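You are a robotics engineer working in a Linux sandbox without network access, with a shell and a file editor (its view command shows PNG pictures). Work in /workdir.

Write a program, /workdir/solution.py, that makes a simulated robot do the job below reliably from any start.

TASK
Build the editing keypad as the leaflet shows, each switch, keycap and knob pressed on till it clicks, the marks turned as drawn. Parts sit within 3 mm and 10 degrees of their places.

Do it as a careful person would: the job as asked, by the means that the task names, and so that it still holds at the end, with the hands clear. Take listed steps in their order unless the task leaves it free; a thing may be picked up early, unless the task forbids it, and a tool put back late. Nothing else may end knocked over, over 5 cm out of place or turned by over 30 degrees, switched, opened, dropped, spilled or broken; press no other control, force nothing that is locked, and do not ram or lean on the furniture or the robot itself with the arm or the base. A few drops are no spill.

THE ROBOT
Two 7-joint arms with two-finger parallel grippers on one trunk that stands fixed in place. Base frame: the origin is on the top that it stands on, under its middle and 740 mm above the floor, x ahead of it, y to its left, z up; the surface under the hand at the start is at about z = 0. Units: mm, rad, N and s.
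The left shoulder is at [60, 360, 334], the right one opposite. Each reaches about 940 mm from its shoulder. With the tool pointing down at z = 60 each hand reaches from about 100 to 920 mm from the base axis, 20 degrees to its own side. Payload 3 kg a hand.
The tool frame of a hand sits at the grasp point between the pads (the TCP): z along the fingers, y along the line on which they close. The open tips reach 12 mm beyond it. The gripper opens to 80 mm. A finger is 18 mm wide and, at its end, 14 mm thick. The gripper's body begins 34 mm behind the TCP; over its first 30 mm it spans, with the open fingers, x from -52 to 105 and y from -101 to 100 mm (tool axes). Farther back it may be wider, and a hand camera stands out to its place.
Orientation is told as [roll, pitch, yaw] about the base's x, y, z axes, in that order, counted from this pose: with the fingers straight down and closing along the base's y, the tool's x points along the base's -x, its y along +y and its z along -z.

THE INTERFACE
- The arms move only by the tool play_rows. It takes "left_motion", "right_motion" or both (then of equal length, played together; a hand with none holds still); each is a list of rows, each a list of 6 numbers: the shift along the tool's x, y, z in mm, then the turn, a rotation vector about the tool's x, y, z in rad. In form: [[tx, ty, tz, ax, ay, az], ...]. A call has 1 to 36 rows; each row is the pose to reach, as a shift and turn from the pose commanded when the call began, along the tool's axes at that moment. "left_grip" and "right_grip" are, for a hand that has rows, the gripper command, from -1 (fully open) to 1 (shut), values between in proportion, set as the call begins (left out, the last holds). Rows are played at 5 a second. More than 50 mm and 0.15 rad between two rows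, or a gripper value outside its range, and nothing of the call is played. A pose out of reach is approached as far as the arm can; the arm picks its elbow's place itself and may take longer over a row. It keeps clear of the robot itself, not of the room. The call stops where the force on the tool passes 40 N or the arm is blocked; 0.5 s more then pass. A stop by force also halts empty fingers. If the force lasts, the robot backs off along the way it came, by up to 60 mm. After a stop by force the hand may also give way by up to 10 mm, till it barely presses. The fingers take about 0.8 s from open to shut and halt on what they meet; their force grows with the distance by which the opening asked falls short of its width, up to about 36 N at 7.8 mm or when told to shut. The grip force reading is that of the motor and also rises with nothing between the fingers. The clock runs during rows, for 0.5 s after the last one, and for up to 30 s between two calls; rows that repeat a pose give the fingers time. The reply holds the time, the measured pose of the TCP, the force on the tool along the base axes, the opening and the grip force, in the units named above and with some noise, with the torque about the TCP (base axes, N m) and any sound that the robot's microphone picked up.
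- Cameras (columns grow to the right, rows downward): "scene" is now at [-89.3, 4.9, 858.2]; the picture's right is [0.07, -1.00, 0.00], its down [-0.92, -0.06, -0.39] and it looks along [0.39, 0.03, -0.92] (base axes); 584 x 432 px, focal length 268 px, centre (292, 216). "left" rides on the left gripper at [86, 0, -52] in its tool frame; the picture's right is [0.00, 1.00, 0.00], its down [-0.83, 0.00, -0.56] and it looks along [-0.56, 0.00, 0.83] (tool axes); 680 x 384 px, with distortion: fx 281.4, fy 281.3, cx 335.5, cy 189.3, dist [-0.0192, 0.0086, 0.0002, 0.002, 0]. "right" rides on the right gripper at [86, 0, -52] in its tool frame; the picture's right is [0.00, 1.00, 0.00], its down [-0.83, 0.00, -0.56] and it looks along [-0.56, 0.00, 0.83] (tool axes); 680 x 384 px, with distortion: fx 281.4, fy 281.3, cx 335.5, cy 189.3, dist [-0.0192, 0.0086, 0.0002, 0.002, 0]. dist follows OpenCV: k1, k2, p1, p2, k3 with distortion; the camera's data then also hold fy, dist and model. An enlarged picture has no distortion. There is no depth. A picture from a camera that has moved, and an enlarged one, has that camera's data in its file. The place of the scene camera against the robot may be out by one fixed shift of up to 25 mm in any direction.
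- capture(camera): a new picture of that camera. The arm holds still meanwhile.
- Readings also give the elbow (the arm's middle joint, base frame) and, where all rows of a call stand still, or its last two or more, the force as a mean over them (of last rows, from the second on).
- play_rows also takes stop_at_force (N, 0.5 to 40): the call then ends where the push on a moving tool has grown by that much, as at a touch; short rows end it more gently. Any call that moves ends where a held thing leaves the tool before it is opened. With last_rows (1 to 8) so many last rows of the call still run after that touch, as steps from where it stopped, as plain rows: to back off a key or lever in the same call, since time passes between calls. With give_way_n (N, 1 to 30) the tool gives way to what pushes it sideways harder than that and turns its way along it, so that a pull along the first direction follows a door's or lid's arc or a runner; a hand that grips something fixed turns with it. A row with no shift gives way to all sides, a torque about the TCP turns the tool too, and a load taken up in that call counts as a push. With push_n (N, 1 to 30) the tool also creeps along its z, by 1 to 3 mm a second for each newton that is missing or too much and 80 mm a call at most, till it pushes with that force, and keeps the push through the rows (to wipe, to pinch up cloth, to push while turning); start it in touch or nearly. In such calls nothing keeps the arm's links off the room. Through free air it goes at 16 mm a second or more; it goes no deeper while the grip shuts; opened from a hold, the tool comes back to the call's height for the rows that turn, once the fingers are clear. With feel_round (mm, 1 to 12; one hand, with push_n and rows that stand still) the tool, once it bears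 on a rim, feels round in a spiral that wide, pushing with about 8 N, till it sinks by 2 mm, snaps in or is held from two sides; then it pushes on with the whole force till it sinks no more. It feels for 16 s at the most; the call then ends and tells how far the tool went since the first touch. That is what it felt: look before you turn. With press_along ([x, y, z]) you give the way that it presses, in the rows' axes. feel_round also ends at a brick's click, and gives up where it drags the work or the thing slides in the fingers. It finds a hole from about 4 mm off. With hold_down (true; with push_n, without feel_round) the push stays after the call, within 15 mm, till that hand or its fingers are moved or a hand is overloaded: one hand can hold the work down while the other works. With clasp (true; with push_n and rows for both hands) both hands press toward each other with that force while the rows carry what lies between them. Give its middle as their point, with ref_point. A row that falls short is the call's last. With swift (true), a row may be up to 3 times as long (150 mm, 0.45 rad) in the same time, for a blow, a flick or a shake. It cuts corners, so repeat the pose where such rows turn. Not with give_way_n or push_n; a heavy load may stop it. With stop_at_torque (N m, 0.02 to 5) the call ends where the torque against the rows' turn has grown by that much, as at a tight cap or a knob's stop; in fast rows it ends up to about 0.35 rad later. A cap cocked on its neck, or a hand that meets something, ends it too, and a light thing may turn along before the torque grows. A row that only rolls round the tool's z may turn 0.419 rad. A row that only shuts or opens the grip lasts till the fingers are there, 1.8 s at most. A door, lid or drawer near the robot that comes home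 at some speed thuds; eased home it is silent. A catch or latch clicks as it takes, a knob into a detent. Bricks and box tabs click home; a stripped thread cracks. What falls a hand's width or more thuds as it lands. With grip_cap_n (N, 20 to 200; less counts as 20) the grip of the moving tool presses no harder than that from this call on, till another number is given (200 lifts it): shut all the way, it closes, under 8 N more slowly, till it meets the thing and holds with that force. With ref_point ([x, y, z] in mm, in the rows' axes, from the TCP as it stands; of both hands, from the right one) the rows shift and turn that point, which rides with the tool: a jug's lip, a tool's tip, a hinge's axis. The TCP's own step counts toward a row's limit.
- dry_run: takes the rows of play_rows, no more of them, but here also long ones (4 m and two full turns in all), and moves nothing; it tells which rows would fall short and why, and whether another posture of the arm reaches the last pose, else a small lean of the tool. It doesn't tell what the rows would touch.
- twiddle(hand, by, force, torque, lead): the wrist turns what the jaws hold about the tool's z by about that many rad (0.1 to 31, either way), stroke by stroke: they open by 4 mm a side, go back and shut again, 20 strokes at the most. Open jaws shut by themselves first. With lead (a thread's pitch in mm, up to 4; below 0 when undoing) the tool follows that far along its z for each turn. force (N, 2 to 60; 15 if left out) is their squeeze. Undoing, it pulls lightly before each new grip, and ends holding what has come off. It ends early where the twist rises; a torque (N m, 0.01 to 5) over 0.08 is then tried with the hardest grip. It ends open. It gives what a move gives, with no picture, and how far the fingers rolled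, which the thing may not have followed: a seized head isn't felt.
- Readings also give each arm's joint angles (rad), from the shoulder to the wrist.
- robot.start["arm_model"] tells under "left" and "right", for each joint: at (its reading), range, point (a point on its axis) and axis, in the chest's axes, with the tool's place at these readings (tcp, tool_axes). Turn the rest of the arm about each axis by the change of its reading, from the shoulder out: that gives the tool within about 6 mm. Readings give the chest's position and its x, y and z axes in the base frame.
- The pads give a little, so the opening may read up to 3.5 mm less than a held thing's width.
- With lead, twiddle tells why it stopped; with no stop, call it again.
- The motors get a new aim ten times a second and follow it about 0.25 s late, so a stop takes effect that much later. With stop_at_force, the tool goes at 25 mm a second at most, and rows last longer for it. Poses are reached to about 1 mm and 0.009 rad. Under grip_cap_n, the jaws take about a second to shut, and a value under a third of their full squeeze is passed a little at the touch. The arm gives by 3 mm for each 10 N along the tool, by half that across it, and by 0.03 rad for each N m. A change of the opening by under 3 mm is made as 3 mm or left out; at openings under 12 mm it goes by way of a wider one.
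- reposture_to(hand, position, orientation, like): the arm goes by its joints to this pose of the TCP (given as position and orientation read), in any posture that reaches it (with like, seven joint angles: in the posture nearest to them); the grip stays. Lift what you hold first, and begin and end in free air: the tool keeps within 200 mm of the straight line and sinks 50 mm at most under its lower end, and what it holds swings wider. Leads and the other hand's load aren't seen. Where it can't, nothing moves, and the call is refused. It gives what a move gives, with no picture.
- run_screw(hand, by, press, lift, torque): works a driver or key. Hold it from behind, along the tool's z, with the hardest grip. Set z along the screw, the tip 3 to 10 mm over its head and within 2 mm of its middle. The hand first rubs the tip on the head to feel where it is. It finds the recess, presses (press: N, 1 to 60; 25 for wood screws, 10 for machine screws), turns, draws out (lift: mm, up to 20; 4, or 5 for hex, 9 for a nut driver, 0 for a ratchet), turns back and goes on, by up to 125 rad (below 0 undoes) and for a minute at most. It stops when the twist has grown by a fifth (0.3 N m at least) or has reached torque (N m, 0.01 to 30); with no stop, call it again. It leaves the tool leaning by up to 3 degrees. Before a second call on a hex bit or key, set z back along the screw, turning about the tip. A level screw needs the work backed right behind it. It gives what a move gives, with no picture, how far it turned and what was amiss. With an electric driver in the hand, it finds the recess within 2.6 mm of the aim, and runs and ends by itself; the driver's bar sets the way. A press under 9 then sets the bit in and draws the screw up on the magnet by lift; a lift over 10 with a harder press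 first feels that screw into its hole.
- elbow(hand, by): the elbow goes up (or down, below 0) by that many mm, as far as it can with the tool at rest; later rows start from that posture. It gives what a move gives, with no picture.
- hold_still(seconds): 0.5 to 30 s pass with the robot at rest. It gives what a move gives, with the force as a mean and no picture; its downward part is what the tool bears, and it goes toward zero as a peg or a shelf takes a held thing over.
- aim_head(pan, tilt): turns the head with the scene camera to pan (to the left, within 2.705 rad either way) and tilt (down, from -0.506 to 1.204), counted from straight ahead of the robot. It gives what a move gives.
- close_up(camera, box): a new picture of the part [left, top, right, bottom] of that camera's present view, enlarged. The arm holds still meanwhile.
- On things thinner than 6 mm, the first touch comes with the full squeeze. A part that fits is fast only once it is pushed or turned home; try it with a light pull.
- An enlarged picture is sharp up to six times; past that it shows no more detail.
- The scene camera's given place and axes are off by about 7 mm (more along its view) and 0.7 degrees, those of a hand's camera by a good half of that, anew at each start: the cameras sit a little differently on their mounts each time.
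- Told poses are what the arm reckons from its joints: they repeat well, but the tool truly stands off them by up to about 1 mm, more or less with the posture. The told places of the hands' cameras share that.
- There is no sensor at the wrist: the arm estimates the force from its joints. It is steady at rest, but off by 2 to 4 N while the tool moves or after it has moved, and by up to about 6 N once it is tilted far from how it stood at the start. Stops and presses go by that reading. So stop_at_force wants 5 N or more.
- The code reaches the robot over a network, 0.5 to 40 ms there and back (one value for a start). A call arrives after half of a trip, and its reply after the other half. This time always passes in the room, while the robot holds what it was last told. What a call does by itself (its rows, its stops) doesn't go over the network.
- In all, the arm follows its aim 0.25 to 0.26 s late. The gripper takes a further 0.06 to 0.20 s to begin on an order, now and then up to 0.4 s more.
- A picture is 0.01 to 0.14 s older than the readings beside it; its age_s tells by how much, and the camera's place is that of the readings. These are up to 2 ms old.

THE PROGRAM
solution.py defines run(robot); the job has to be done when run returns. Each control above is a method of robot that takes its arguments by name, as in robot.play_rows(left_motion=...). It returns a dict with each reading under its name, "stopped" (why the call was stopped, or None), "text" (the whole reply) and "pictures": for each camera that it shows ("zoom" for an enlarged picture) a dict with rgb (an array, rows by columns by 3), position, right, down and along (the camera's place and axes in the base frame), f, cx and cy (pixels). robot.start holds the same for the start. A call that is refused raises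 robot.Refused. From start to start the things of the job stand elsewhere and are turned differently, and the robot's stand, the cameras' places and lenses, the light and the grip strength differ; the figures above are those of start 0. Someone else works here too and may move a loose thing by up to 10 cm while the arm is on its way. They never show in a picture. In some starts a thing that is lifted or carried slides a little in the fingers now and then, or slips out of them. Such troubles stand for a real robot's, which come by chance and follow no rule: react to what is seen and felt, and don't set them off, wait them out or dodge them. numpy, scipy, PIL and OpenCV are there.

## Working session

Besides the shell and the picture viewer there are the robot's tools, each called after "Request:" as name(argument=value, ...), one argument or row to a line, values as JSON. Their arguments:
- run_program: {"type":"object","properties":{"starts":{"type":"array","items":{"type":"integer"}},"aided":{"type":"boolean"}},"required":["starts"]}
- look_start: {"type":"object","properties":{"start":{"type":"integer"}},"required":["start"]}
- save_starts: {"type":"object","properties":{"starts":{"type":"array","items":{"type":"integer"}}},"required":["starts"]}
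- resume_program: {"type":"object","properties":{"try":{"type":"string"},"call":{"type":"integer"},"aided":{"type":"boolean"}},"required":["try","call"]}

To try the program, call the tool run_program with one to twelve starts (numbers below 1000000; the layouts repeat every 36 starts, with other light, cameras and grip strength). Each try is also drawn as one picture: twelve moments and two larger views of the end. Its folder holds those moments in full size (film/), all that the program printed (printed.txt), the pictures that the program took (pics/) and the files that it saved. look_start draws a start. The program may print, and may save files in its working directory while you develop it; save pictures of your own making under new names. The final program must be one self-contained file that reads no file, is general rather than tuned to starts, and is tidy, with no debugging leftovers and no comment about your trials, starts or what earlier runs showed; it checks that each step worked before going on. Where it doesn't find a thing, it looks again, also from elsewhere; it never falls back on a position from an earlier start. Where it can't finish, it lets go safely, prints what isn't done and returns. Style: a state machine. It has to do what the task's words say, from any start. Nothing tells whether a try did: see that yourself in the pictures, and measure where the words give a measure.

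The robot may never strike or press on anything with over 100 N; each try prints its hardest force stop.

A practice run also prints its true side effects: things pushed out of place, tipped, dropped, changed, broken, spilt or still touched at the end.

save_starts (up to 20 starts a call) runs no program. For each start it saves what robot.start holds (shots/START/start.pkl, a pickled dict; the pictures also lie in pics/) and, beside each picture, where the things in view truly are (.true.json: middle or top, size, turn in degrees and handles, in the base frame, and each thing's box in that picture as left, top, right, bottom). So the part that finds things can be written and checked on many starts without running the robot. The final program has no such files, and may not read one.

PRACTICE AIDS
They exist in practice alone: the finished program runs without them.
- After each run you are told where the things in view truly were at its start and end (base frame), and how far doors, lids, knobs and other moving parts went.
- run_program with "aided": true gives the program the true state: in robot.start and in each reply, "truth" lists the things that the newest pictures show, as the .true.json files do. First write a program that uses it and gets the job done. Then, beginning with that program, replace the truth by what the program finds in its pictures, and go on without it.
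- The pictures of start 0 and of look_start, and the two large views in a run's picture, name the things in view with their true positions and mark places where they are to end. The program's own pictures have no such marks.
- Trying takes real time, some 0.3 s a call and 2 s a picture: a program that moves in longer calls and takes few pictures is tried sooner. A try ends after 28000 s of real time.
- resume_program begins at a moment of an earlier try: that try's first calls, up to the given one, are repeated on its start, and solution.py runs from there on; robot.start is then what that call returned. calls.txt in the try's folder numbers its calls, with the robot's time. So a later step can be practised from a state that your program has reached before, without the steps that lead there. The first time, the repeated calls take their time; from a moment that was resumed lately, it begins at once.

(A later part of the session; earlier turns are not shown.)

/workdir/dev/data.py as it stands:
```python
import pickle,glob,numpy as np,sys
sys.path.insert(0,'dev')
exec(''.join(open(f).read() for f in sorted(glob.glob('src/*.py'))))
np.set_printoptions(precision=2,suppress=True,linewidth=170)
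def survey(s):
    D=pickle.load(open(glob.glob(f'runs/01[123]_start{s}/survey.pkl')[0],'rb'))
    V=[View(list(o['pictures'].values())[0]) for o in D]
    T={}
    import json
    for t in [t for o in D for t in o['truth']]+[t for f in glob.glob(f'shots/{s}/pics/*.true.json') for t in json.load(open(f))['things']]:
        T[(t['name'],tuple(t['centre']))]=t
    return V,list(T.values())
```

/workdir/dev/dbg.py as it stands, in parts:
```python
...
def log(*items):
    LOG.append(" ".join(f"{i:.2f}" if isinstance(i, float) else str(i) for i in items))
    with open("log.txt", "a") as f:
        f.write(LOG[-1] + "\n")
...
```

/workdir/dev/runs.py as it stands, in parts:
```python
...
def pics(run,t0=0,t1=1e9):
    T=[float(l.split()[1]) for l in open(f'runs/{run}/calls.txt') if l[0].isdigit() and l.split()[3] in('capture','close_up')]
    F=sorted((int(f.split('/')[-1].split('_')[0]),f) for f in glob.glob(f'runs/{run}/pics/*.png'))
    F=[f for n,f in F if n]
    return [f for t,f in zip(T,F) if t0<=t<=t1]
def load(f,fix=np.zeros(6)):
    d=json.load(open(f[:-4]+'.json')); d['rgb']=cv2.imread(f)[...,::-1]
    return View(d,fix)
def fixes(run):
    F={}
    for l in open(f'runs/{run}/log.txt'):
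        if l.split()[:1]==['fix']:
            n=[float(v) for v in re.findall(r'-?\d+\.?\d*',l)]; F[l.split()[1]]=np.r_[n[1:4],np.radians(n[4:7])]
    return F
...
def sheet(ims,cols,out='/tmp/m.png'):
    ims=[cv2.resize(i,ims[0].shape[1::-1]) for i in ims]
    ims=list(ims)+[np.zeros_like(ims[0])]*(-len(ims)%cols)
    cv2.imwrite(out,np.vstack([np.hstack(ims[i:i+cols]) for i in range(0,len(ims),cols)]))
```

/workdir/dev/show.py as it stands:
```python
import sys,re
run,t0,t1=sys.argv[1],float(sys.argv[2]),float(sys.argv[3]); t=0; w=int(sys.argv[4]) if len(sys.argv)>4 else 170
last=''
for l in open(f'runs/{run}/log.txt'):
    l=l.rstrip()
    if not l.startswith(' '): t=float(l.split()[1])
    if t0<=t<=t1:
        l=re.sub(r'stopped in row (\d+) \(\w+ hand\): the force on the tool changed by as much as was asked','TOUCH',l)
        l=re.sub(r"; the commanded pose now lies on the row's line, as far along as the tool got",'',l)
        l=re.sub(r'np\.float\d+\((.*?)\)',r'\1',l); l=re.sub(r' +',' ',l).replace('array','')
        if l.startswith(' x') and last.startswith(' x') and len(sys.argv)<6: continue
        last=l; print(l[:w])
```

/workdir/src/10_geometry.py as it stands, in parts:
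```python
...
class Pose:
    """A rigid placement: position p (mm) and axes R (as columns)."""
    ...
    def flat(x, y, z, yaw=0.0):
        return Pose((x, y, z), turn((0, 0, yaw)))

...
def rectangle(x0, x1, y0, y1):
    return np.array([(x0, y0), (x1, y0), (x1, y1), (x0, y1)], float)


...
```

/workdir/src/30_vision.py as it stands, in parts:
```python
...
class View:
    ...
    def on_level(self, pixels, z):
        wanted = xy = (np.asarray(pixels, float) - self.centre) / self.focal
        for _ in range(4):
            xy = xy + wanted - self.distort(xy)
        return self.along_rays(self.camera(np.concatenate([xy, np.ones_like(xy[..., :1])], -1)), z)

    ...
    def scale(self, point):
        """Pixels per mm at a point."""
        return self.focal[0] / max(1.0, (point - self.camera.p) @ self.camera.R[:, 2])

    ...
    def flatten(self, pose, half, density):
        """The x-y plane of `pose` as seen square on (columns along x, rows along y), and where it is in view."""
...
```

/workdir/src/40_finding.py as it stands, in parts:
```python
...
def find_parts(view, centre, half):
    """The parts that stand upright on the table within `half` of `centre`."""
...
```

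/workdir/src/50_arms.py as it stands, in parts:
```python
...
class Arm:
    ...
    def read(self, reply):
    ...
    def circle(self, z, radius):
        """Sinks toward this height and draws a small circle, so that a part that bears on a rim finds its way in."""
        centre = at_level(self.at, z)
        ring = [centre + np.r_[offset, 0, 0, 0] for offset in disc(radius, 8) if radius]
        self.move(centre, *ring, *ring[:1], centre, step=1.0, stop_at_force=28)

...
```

```bash
cd /workdir && cat src/10_geometry.py; cat dev/dbg.py dev/build.sh dev/runs.py
```

```text
import collections
import itertools

import cv2
import numpy as np
from scipy import ndimage
from scipy.optimize import least_squares
from scipy.spatial import ConvexHull
from scipy.spatial.transform import Rotation

# ---------------------------------------------------------------- geometry

QUARTER = np.pi / 2
UP = np.array([0.0, 0.0, 1.0])


def wrap(angle, period=2 * np.pi):
    return (angle + period / 2) % period - period / 2


def turn(vector):
    return cv2.Rodrigues(np.asarray(vector, float))[0]


def turn_vector(matrix):
    return Rotation.from_matrix(matrix).as_rotvec()


class Pose:
    """A rigid placement: position p (mm) and axes R (as columns)."""

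    def __init__(self, p=(0, 0, 0), R=None):
        self.p = np.array(p, float)
        self.R = np.eye(3) if R is None else R

    @staticmethod
    def flat(x, y, z, yaw=0.0):
        return Pose((x, y, z), turn((0, 0, yaw)))

    def __matmul__(self, other):
        return Pose(self.p + self.R @ other.p, self.R @ other.R)

    def __call__(self, points):
        return np.asarray(points, float) @ self.R.T + self.p

    def inverse(self):
        return Pose(-self.R.T @ self.p, self.R.T)

    def moved(self, shift):
        return Pose(self.p + shift, self.R)

    def nudged(self, step):
        """Shifted and turned along its own axes by a six-vector."""
        return self @ Pose(step[:3], turn(step[3:6]))

    def step_to(self, other):
        relative = self.inverse() @ other
        return np.r_[relative.p, turn_vector(relative.R)]

    @property
    def yaw(self):
        return float(np.arctan2(-self.R[0, 1], self.R[1, 1]))

    @property
    def tilt(self):
        return float(np.arccos(min(1.0, abs(self.R[2, 2]))))


def apart(one, other, radius=80.0):
    """How far, at the most, points within `radius` of the origin of a pose lie from those of another."""
    step = one.step_to(other)
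    return np.linalg.norm(step[:3]) + radius * np.linalg.norm(step[3:])


TOOL_DOWN = np.diag([-1.0, 1.0, -1.0])


def tool_pose(position, yaw, pitch=0.0):
    return Pose(position, turn((0, 0, yaw)) @ turn((0, pitch, 0)) @ TOOL_DOWN)


def rectangle(x0, x1, y0, y1):
    return np.array([(x0, y0), (x1, y0), (x1, y1), (x0, y1)], float)


def square(half):
    return rectangle(-half, half, -half, half)


def disc(radius, sides=24):
    angles = np.arange(sides) * 2 * np.pi / sides
    return radius * np.stack([np.cos(angles), np.sin(angles)], 1)


def rounded(half, radius):
    corner = [half - radius + radius * np.array([np.cos(a), np.sin(a)]) for a in (0, QUARTER / 2, QUARTER)]
    return np.vstack([np.array(corner) @ turn((0, 0, k * QUARTER))[:2, :2].T for k in range(4)])


def at_height(outline, z):
    return np.c_[outline, np.full(len(outline), z)]


def grid(low, high, spacing):
    counts = np.ceil(np.subtract(high, low) / spacing).astype(int) + 1
    axes = [np.linspace(*span) for span in zip(low, high, counts)]
    return np.stack(np.meshgrid(*axes), -1).reshape(-1, len(axes))


class Solid:
    """The convex body spanned by level outlines, given as (outline, height) pairs."""

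    def __init__(self, *levels):
        self.points = np.vstack([at_height(outline, z) for outline, z in levels])
        self.planes = np.unique(ConvexHull(self.points).equations.round(6), axis=0)
        self.middle = self.points.mean(0)
        self.radius = np.linalg.norm(self.points - self.middle, axis=1).max()

    def gaps(self, points):
        """How far each point lies outside the body, at the least."""
        return (points @ self.planes[:, :3].T + self.planes[:, 3]).max(1)

    def gap(self, points):
        return float(self.gaps(points).min())

    def hides(self, eye, points, grow=-0.08):
        start = self.planes[:, :3] @ eye + self.planes[:, 3] - grow
        rate = (points - eye) @ self.planes[:, :3].T
        crossing = -start / np.where(np.abs(rate) < 1e-9, 1e-9, rate)
        enter = np.where(rate < 0, crossing, -np.inf).max(1)
        leave = np.where(rate >= 0, crossing, np.inf).min(1)
        return (enter < leave) & (enter < 1) & (leave > 0)


def prism(outline, bottom, top):
    return Solid((outline, bottom), (outline, top))


np.set_printoptions(precision=2, suppress=True, linewidth=200)
LOG = []


def log(*items):
    LOG.append(" ".join(f"{i:.2f}" if isinstance(i, float) else str(i) for i in items))
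    with open("log.txt", "a") as f:
        f.write(LOG[-1] + "\n")
TIME_CAP = 1300
#!/bin/bash
# dev build keeps the #DBG lines; "final" drops them
cd /workdir
if [ "$1" = final ]; then cat src/*.py | grep -v '#DBG' > solution.py
else cat src/*.py dev/dbg.py $1 > solution.py; fi
python -m pyflakes solution.py 2>/dev/null; python -c "import solution"
exec(open('/workdir/dev/data.py').read())
import json,re
def log(*a): pass
def pics(run,t0=0,t1=1e9):
    T=[float(l.split()[1]) for l in open(f'runs/{run}/calls.txt') if l[0].isdigit() and l.split()[3] in('capture','close_up')]
    F=sorted((int(f.split('/')[-1].split('_')[0]),f) for f in glob.glob(f'runs/{run}/pics/*.png'))
    F=[f for n,f in F if n]
    return [f for t,f in zip(T,F) if t0<=t<=t1]
def load(f,fix=np.zeros(6)):
    d=json.load(open(f[:-4]+'.json')); d['rgb']=cv2.imread(f)[...,::-1]
    return View(d,fix)
def fixes(run):
    F={}
    for l in open(f'runs/{run}/log.txt'):
        if l.split()[:1]==['fix']:
            n=[float(v) for v in re.findall(r'-?\d+\.?\d*',l)]; F[l.split()[1]]=np.r_[n[1:4],np.radians(n[4:7])]
    return F
def overlay(view,shape,pose,crop=None,k=1):
    im=cv2.resize(view.image[...,::-1].astype(np.uint8),None,fx=k,fy=k,interpolation=cv2.INTER_CUBIC)
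    e=Edges(view,shape,pose)
    for p,m in zip(view.project(pose(e.points)),e.marked):
        cv2.circle(im,tuple(np.round(((p+.5)*k-.5)*16).astype(int)),14,(0,255,0) if m else (0,0,255),-1,cv2.LINE_AA,4)
    if crop:
        c=(view.project(pose((0,0,6)))+.5)*k; h=crop*view.scale(pose.p)*k
        im=cv2.resize(cv2.getRectSubPix(im,(int(2*h),int(2*h)),tuple(map(float,c))),(400,400),interpolation=cv2.INTER_AREA)
    return im
def sheet(ims,cols,out='/tmp/m.png'):
    ims=[cv2.resize(i,ims[0].shape[1::-1]) for i in ims]
    ims=list(ims)+[np.zeros_like(ims[0])]*(-len(ims)%cols)
    cv2.imwrite(out,np.vstack([np.hstack(ims[i:i+cols]) for i in range(0,len(ims),cols)]))
```

```bash
cd /workdir && python dev/show.py 026_start12 296 395 170 all | grep -v "^ *x \|choose\|approach\|take\|carry" | head -70; cat runs/026_start12/printed.txt | tail -5; ls runs/026_start12
```

```text
 seen [-0.56 -0.84 0. ] 0.98
 creep [-0.41 0.59 0.6 ] [-0.11 -0.23 -0.06]
 gripped 0.60 14.60
aim 316.60
 held [ 0.72 0.36 -0.17] [-0.03 -0.25 0.5 ] 0.68 1.00 [ 0.41 0.36 16.73]
 case [193.4 118.17 -0.15] -94.27 [-0.05 0.53 -0.03]
 creep [-0.24 -0.44 -0.48] [0.11 0. 0.09]
press 319.70
 . right 321.20 TOUCH None [219.8 188. 39.5] [ 0.7 -1.1 1.3] 14.60
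 touch 1.07 False 2.60
 circle 1.17 False [-0.3 -7.3 9.4] [-0.28 -0.44]
 circle 3.67 False [-1.4 -2.9 1. ] [-0.08 -0.34]
push_home 327.90
 . right 333.20 TOUCH snap [219.9 189.1 47.1] [-1.4 0.1 1.2] 0.00
 home -0.10 True [-1.4 0.1 1.2]
check 335.00
 after [-0.14 0.07 0. ] -0.07 0.83
 JOB right switch [323.5 310.14 16.3 1.69 0. ] -> switch 2 [217.82 163.23 40.15 1.5 0. ] 1
 seen [-1.31 -0.83 0. ] 0.97
 creep [-0.4 0.29 0.7 ] [0. 0. 0.1]
 gripped 0.60 14.60
aim 345.00
 held [ 0.88 0.38 -0.28] [ 0.1 -0.26 0.12] 0.68 0.99 [ 1.22 0.38 16.62]
 case [193.46 118.39 0.04] -94.23 [0.06 0.22 0.2 ]
 creep [ 0.19 -0.05 -0.07] [-0. -0.34 -0.16]
press 348.10
 . right 349.80 TOUCH None [218.4 164.4 39.4] [-0.3 -1.3 1.1] 14.60
 touch 1.26 False 2.60
 circle 1.26 False [-0.7 -3.4 6.1] [ 0.08 -0.25]
 circle 3.66 False [ 0.4 -0.6 -0.2] [-0.22 -1.15]
push_home 356.40
 . right 361.60 TOUCH snap [218.4 163.8 47.1] [-0.7 -1. 1.1] 0.00
 home -0.29 True [-0.7 -1. 1.1]
check 363.40
 after [0. 0. 0.] -0.10 0.83
 JOB right switch [273.89 369.29 16.3 2.1 0. ] -> switch 3 [216. 138.53 40.34 1.5 0. ] 1
 seen [-0.63 -0.75 0. ] 0.93
 creep [-0.46 -0.25 -0.7 ] [-0.11 0.11 -0.06]
 gripped -0.70 14.60
aim 374.90
 held [ 0.96 0.36 -0.07] [ 0.05 0.03 -0. ] 0.65 0.97 [ 0.95 0.36 15.53]
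 case [193.26 118.71 -0.22] -94.29 [-0.2 0.32 -0.27]
 creep [-0.01 -0.22 0.19] [0.17 0.29 0.2 ]
press 378.00
 . right 379.40 TOUCH None [216.4 139.3 38.8] [-0.4 -1.8 -1.1] 14.60
 touch 0.51 False 2.43
 circle 0.81 False [-0.4 -7.3 9.4] [ 0.15 -0.64]
 . right 383.30 stopped in row 10 (right hand): the force on the tool passed its limit at 40 N (the readings are from after the stop); the commanded pose is now the measu
 circle 2.91 False [0.5 0.4 0.6] [-0.55 -1.04]
push_home 385.30
 . right 390.40 TOUCH snap [215.1 139. 46.9] [ 0. -0.7 1.6] 0.00
 home -0.23 True [ 0. -0.7 1.6]
check 392.60
 after [ 0.18 -0.04 0. ] -0.02 0.83
 JOB right switch [354.31 395.53 18.4 0.46 -0.3 ] -> None [ 379.85 -201.99 18.4 1.5 -0.3 ] 1
Not done: switch 9, white keycap, green keycap, yellow keycap, black keycap, purple keycap, red keycap, blue keycap, pink keycap, orange keycap, knob 1, knob 2
calls.txt
film
film.png
log.txt
pics
printed.txt
solution.py
```

```bash
cd /workdir && python dev/show.py 026_start12 436 500 170 all | grep -v "^ *x \|choose\|take\|carry" | head -30; cat > /tmp/sc.py <<'E'
import glob,re,collections,numpy as np
S=collections.defaultdict(list);H=collections.defaultdict(list)
for f in glob.glob('runs/02[0-9]_start*/log.txt'):
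    k=None
    for l in open(f):
        w=l.split()
        if not w: continue
        if w[0]=='JOB': k=w[2] if w[2] in('switch','knob') else 'cap'
        if w[0]=='seen': S[k].append((float(w[-1]),f[5:16]))
        if w[0]=='held':
            n=[float(v) for v in re.findall(r'-?\d+\.?\d*',l)]
            if len(n)>=11: H[k].append((n[6],n[7],f[5:16]))
for k in S: print(k,len(S[k]),sorted(S[k])[:12])
for k in H: print(k,len(H[k]),'mark',sorted(H[k])[:8],'\n outline',sorted(H[k],key=lambda h:h[1])[:8])
E
python /tmp/sc.py
```

```text
 JOB right switch [279.72 -67.4 16.55 1.12 -0.5 ] -> None [ 388.51 -200.59 15.51 -0.07 0.85] 1
approach 436.00
 creep [-0.42 0.2 -0.55] [-0.34 0.17 0.12]
 gripped -0.35 15.00
set_down 452.50
 . right 455.80 TOUCH None [ 388.2 -200.3 22.6] [ 0.1 0.2 -0.8] 15.00
 set down [ 380.17 -199.75 18.07] []
search 458.20
 case [193.33 118.84 0.1 ] -94.29 [-0.15 -0.02 0.19]
 suspects [(0.33, 384, -203, 8), (0.14, 400, -63, 8), (0.04, 436, -179, 8), (0.04, 288, -123, 8), (0.03, 444, -147, 8), (0.03, 404, -187, 8)]
 odd 0.35472098
 odd 0.34715924
 JOB right switch [ 384.53 -203.68 16.3 1.47 0. ] -> switch 4 [214.03 114.02 40.4 1.5 0. ] 1
approach 476.90
 seen [-0.07 -0.99 -0. ] 0.69
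 creep [-0.45 0.37 -0.9 ] [-0.11 -0.29 0.19]
 gripped -0.90 15.00
aim 488.40
 held [-1.2 0.58 -0.53] [-0.37 0.06 -0.83] 0.62 0.53 [-1.01 0.58 14.87]
 case [193.47 118.67 -0.01] -94.21 [ 0.14 -0.16 -0.12]
 creep [ 0.14 -0.35 0.25] [ 0.11 -0.4 -0.13]
press 491.60
 . right 493.30 TOUCH None [215.1 112.6 38.4] [ 0. -0.9 -0.9] 15.00
 touch 0.45 False 1.77
 circle 0.35 False [-2. -3.7 7.7] [ 0.51 -0.15]
 circle 0.35 False [-2.7 -4.1 7.4] [0.71 0.15]
 circle 0.45 False [-2. -3.9 7.8] [0.91 0.15]
 circle 2.25 False [-0.7 -1.8 3.5] [ 0.61 -0.15]
switch 235 [(0.63, '023_start7/'), (0.69, '026_start12'), (0.72, '023_start7/'), (0.85, '026_start14'), (0.87, '024_start14'), (0.87, '024_start7/'), (0.88, '026_start6/'), (0.89, '024_start14'), (0.89, '024_start16'), (0.89, '024_start7/'), (0.9, '021_start7/'), (0.91, '024_start14')]
cap 131 [(0.9, '023_start36'), (0.9, '026_start7/'), (0.92, '026_start14'), (0.94, '026_start7/'), (0.95, '023_start2/'), (0.95, '024_start6/'), (0.95, '024_start6/'), (0.96, '024_start2/'), (0.96, '024_start6/'), (0.96, '026_start14'), (0.96, '026_start2/'), (0.96, '026_start2/')]
knob 19 [(0.63, '023_start36'), (0.75, '024_start6/'), (0.76, '026_start6/'), (0.78, '024_start11'), (0.78, '024_start8/'), (0.78, '026_start14'), (0.78, '026_start2/'), (0.8, '026_start16'), (0.81, '026_start2/'), (0.82, '026_start6/'), (0.83, '024_start8/'), (0.83, '026_start7/')]
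None 356 [(0.89, '020_start4/'), (0.9, '020_start16'), (0.9, '020_start6/'), (0.91, '020_start10'), (0.91, '020_start16'), (0.91, '020_start16'), (0.92, '020_start10'), (0.92, '020_start10'), (0.92, '020_start15'), (0.92, '020_start16'), (0.92, '020_start16'), (0.92, '020_start3/')]
switch 185 mark [(0.59, 0.8, '026_start6/'), (0.6, 0.84, '024_start6/'), (0.62, 0.53, '026_start12'), (0.65, 0.97, '026_start12'), (0.65, 1.0, '026_start12'), (0.68, 0.99, '026_start12'), (0.68, 1.0, '026_start12'), (0.68, 1.0, '026_start12')] 
 outline [(1.0, -1.42, '021_start7/'), (1.0, 0.01, '021_start12'), (0.72, 0.45, '023_start12'), (0.72, 0.46, '024_start12'), (0.62, 0.53, '026_start12'), (0.59, 0.8, '026_start6/'), (0.6, 0.84, '024_start6/'), (0.96, 0.86, '021_start12')]
cap 105 mark [(1.0, 0.81, '023_start36'), (1.0, 0.94, '024_start2/'), (1.0, 0.96, '024_start8/'), (1.0, 0.96, '024_start8/'), (1.0, 0.96, '024_start8/'), (1.0, 0.97, '026_start14'), (1.0, 0.97, '026_start14'), (1.0, 0.97, '026_start14')] 
 outline [(1.0, 0.81, '023_start36'), (1.0, 0.94, '024_start2/'), (1.0, 0.96, '024_start8/'), (1.0, 0.96, '024_start8/'), (1.0, 0.96, '024_start8/'), (1.0, 0.97, '026_start14'), (1.0, 0.97, '026_start14'), (1.0, 0.97, '026_start14')]
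knob 21 mark [(0.86, 0.86, '023_start36'), (0.86, 0.86, '026_start14'), (0.87, 0.87, '026_start6/'), (0.92, 0.92, '024_start6/'), (0.96, 0.96, '024_start8/'), (0.96, 0.96, '026_start7/'), (0.97, 0.97, '026_start14'), (0.97, 0.97, '026_start2/')] 
 outline [(0.86, 0.86, '023_start36'), (0.86, 0.86, '026_start14'), (0.87, 0.87, '026_start6/'), (0.92, 0.92, '024_start6/'), (0.96, 0.96, '024_start8/'), (0.96, 0.96, '026_start7/'), (0.97, 0.97, '026_start14'), (0.97, 0.97, '026_start2/')]
```

```bash
cd /workdir && cat dev/data.py | head -20; cat > /tmp/sc2.py <<'E'
exec(open('/workdir/dev/runs.py').read())
import sys
from multiprocessing import Pool
def job(run):
    out=[]
    L=[l.split() for l in open(f'runs/{run}/log.txt') if not l.startswith(' ')]
    F=fixes(run)
    for a,b in zip(L,L[1:]):
        if a[0]=='search':
            for f in pics(run,float(a[1]),float(b[1]))[:14]:
                v=load(f)
                if v.camera.p[2]>500: continue
                # side unknown: use the fix that scores best
                best=[]
                for fx in F.values():
                    v=load(f,fx); c=v.on_level(v.centre,0)
                    ps=[p for p in find_parts(v,c,(130,130))]
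                    if sum(p.score for p in ps)>sum(p.score for p in best): best=ps;bv=v
                out+=[(p.kind.group,round(float(bv.scale(p.pose.p)),1),round(p.score,2),run,f.split('/')[-1],p.pose.p[:2].round()) for p in best]
    return out
if __name__=='__main__':
    runs=[r.split('/')[1] for r in glob.glob('runs/026_start*')+glob.glob('runs/024_start*')]
    R=sum(Pool(8).map(job,runs),[])
    import pickle; pickle.dump(R,open('/tmp/R.pkl','wb'))
    for g in('switch','keycap','knob'):
        for lo,hi in((0,1.3),(1.3,2),(2,3),(3,5),(5,99)):
            s=[r[2] for r in R if r[0]==g and lo<=r[1]<hi]
            if s: print(g,lo,len(s),np.histogram(s,[.6,.65,.7,.75,.8,.85,.9,.95,1.01])[0])
E
nproc; time python /tmp/sc2.py
```

```text
import pickle,glob,numpy as np,sys
sys.path.insert(0,'dev')
exec(''.join(open(f).read() for f in sorted(glob.glob('src/*.py'))))
np.set_printoptions(precision=2,suppress=True,linewidth=170)
def survey(s):
    D=pickle.load(open(glob.glob(f'runs/01[123]_start{s}/survey.pkl')[0],'rb'))
    V=[View(list(o['pictures'].values())[0]) for o in D]
    T={}
    import json
    for t in [t for o in D for t in o['truth']]+[t for f in glob.glob(f'shots/{s}/pics/*.true.json') for t in json.load(open(f))['things']]:
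        T[(t['name'],tuple(t['centre']))]=t
    return V,list(T.values())
2
switch 0 175 [10 57 55 35 14  4  0  0]
switch 1.3 76 [ 3  9  5 15 20 22  2  0]
switch 3 19 [6 5 3 1 0 1 0 3]
keycap 0 75 [ 1  4  2  3  3  5 10 47]
keycap 1.3 48 [ 0  1  1  1  3  8 10 24]
keycap 3 25 [ 4  3  1  1  0  0  0 16]
keycap 5 2 [0 0 0 0 0 0 0 2]
knob 0 39 [ 0  0  0  2  2  2  6 27]
knob 1.3 20 [1 0 0 2 0 3 7 7]
knob 3 1 [0 0 0 1 0 0 0 0]
knob 5 1 [1 0 0 0 0 0 0 0]
real	1m37.963s
user	3m1.094s
sys	0m5.114s
```

```bash
cd /workdir && python dev/show.py 026_start12 500 910 200 all | grep -v "^ *x \|choose\|take\|carry" | grep -n "examined\|odd\|suspects\|search\|home\|after" | cut -c1-190 | (head -22; echo ...; tail -12)
```

```text
1:push_home 513.00
3: home 2.76 False [-0.4 0.3 2.2]
5: home 2.66 False [ 1.3 -0.9 2.7]
6:search 521.60
8: suspects [(0.16, 154, 161, 34), (0.13, 142, 33, 34), (0.13, 258, 37, 8), (0.12, 246, 197, 34), (0.11, 234, 21, 34), (0.11, 130, 29, 8)]
9: odd 0.3661869
10: odd 0.20357677
11: odd 0.13555805
12: examined [154.17 161.89 34. ] [154.17 167.89 19. ] [('switch', ([158.65, 170.36, 22.58]), 15.1, 141, 0.46)]
13: suspects [(0.19, 158, 167, 34), (0.18, 154, 167, 34), (0.16, 118, 19, 8), (0.15, 154, 195, 34), (0.15, 162, 159, 34), (0.15, 146, 31, 34)]
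14: odd 0.13369212
15: odd 0.13228798
16: odd 0.13481975
17: examined [118.71 19.12 8. ] [106.71 13.12 -1. ] [('switch', ([102.47, 10.17, 3.7 ]), -4.7, 6, 0.26)]
18: odd 0.1339936
19: odd 0.118212275
20: odd 0.10200716
21: examined [154.71 195.12 34. ] [154.71 174.12 19. ] [('switch', ([158.19, 168.13, 27.17]), 19.4, 132, 0.38)]
24: suspects [(0.16, 149, 166, 34), (0.15, 151, 167, 34), (0.15, -26, -292, 8), (0.15, 216, 286, 8), (0.15, 155, 414, 8), (0.15, 154, -401, 8)]
25: suspects [(0.19, 220, 404, 8), (0.14, 220, 292, 8), (0.08, 108, 456, 8), (0.08, 340, 384, 8), (0.08, 224, 444, 8), (0.07, 192, 404, 8)]
26: odd 0.18637282
27: odd 0.14567833
...
88: odd 0.10794279
89: odd 0.16002077
90: examined [246.17 197.89 34. ] [252.17 206.89 19. ] [('switch', ([254.39, 196.6 , 13.18]), 2.3, 43, 0.35)]
91: odd 0.08339058
92: odd 0.15882728
93: odd 0.083373055
94: examined [234.17 21.89 34. ] [252.17 21.89 19. ] [('switch', ([247.09, 28.63, 21.66]), 14.1, 129, 0.24)]
95: suspects [(0.2, 208, 123, 34), (0.19, 161, 187, 34), (0.17, 153, 171, 34), (0.16, 117, 19, 8), (0.16, 145, 31, 34), (0.14, 161, 159, 34)]
96: odd 0.07062984
97: odd 0.16498631
98: odd 0.07890135
99: examined [208.24 123.01 34. ] [211.24 123.01 25. ] [('switch', ([215.58, 115.48, 30.2 ]), 20.7, 27, 0.78)]
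```

```bash
cd /workdir && cat > /tmp/v.py <<'E'
exec(open('/workdir/dev/runs.py').read())
P=pics('026_start12',521,560)
print(len(P))
sheet([cv2.imread(f) for f in P[:6]],2)
E
python /tmp/v.py
```

```text
9
```

View /tmp/m.png

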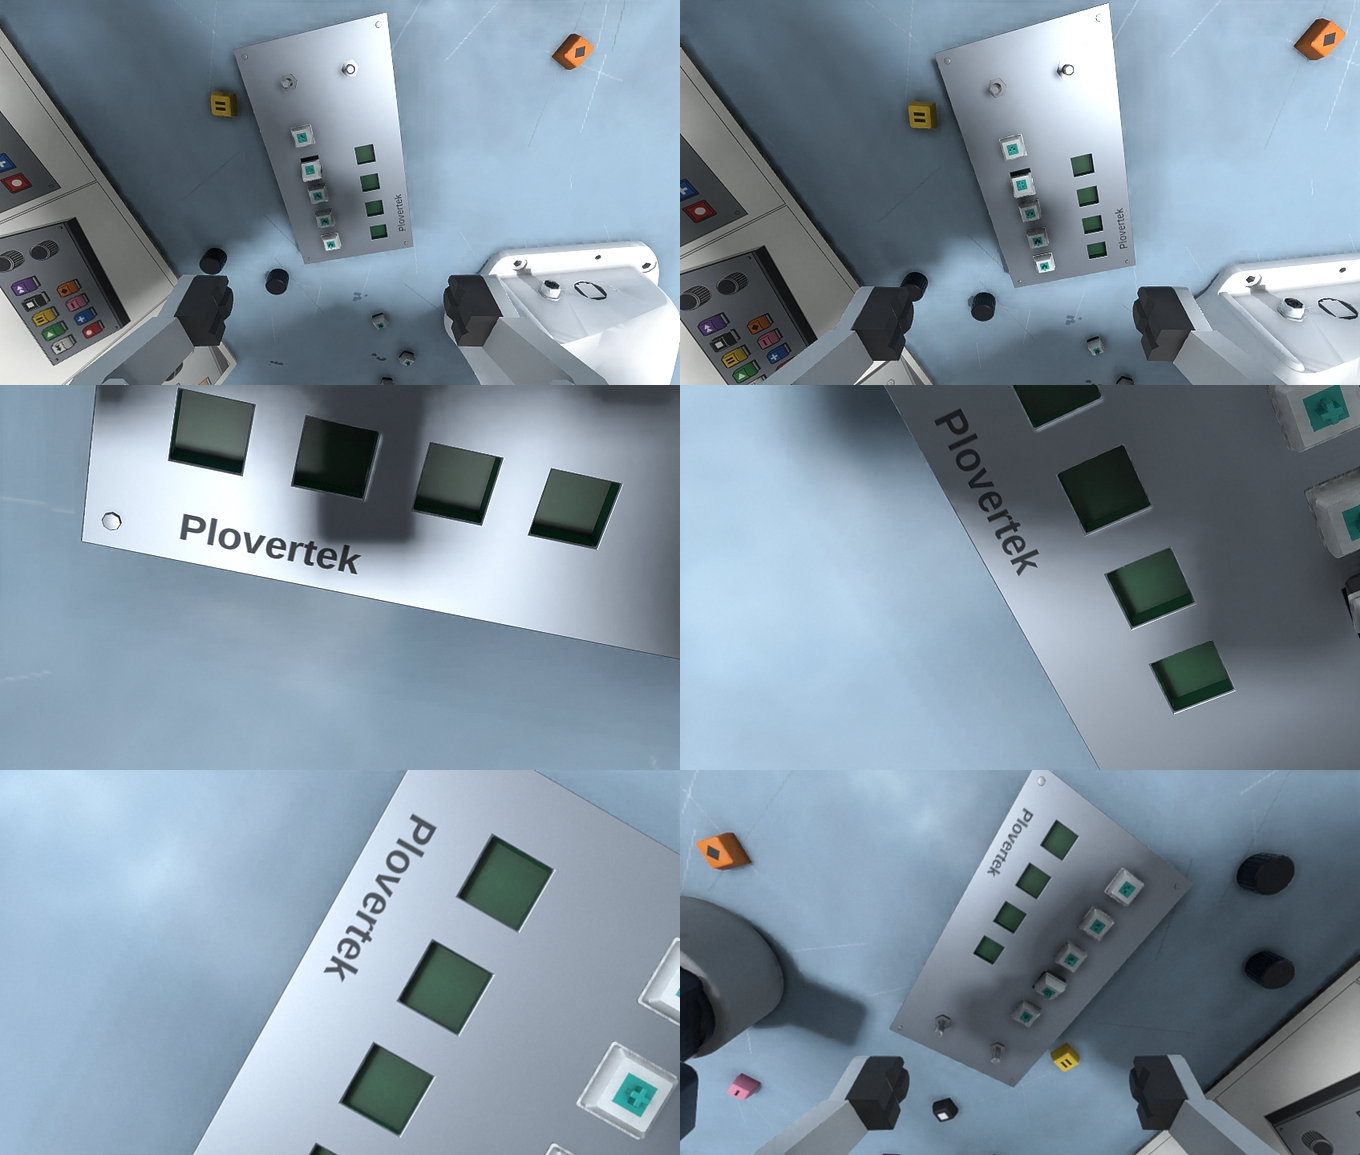

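```bash
cd /workdir && cat > /tmp/v.py <<'E'
exec(open('/workdir/dev/runs.py').read())
ims=[]
for run in ['026_start12','026_start2','026_start7','026_start16','026_start14','026_start6']:
    L=[l for l in open(f'runs/{run}/log.txt')]
    l=[l for l in L if l.split()[:1]==['fix']][0]
    n=[float(v) for v in re.findall(r'-?\d+\.?\d*',l)]
    fx=np.r_[n[1:4],np.radians(n[4:7])]; case=Pose.flat(*n[7:10],np.radians(n[10]))
    P=[f for f in pics(run,0,60) if 'zoom' not in f and 'scene' not in f]
    v=load(P[1],fx)
    im,_=v.flatten(case@Pose((0,0,24)),(100,58),3)
    im=im[::-1,:,::-1].astype(np.uint8).copy()
    def px(x,y): return (int(300+3*x),int(174-3*y))
    cv2.rectangle(im,px(-84,-35),px(-35,-47),(0,0,255))
    for sx in(-1,1):
        for sy in(-1,1): cv2.circle(im,px(89*sx,46.5*sy),9,(0,0,255))
    ims.append(im)
sheet(ims,2)
E
python /tmp/v.py
```

```text
(no output)
```

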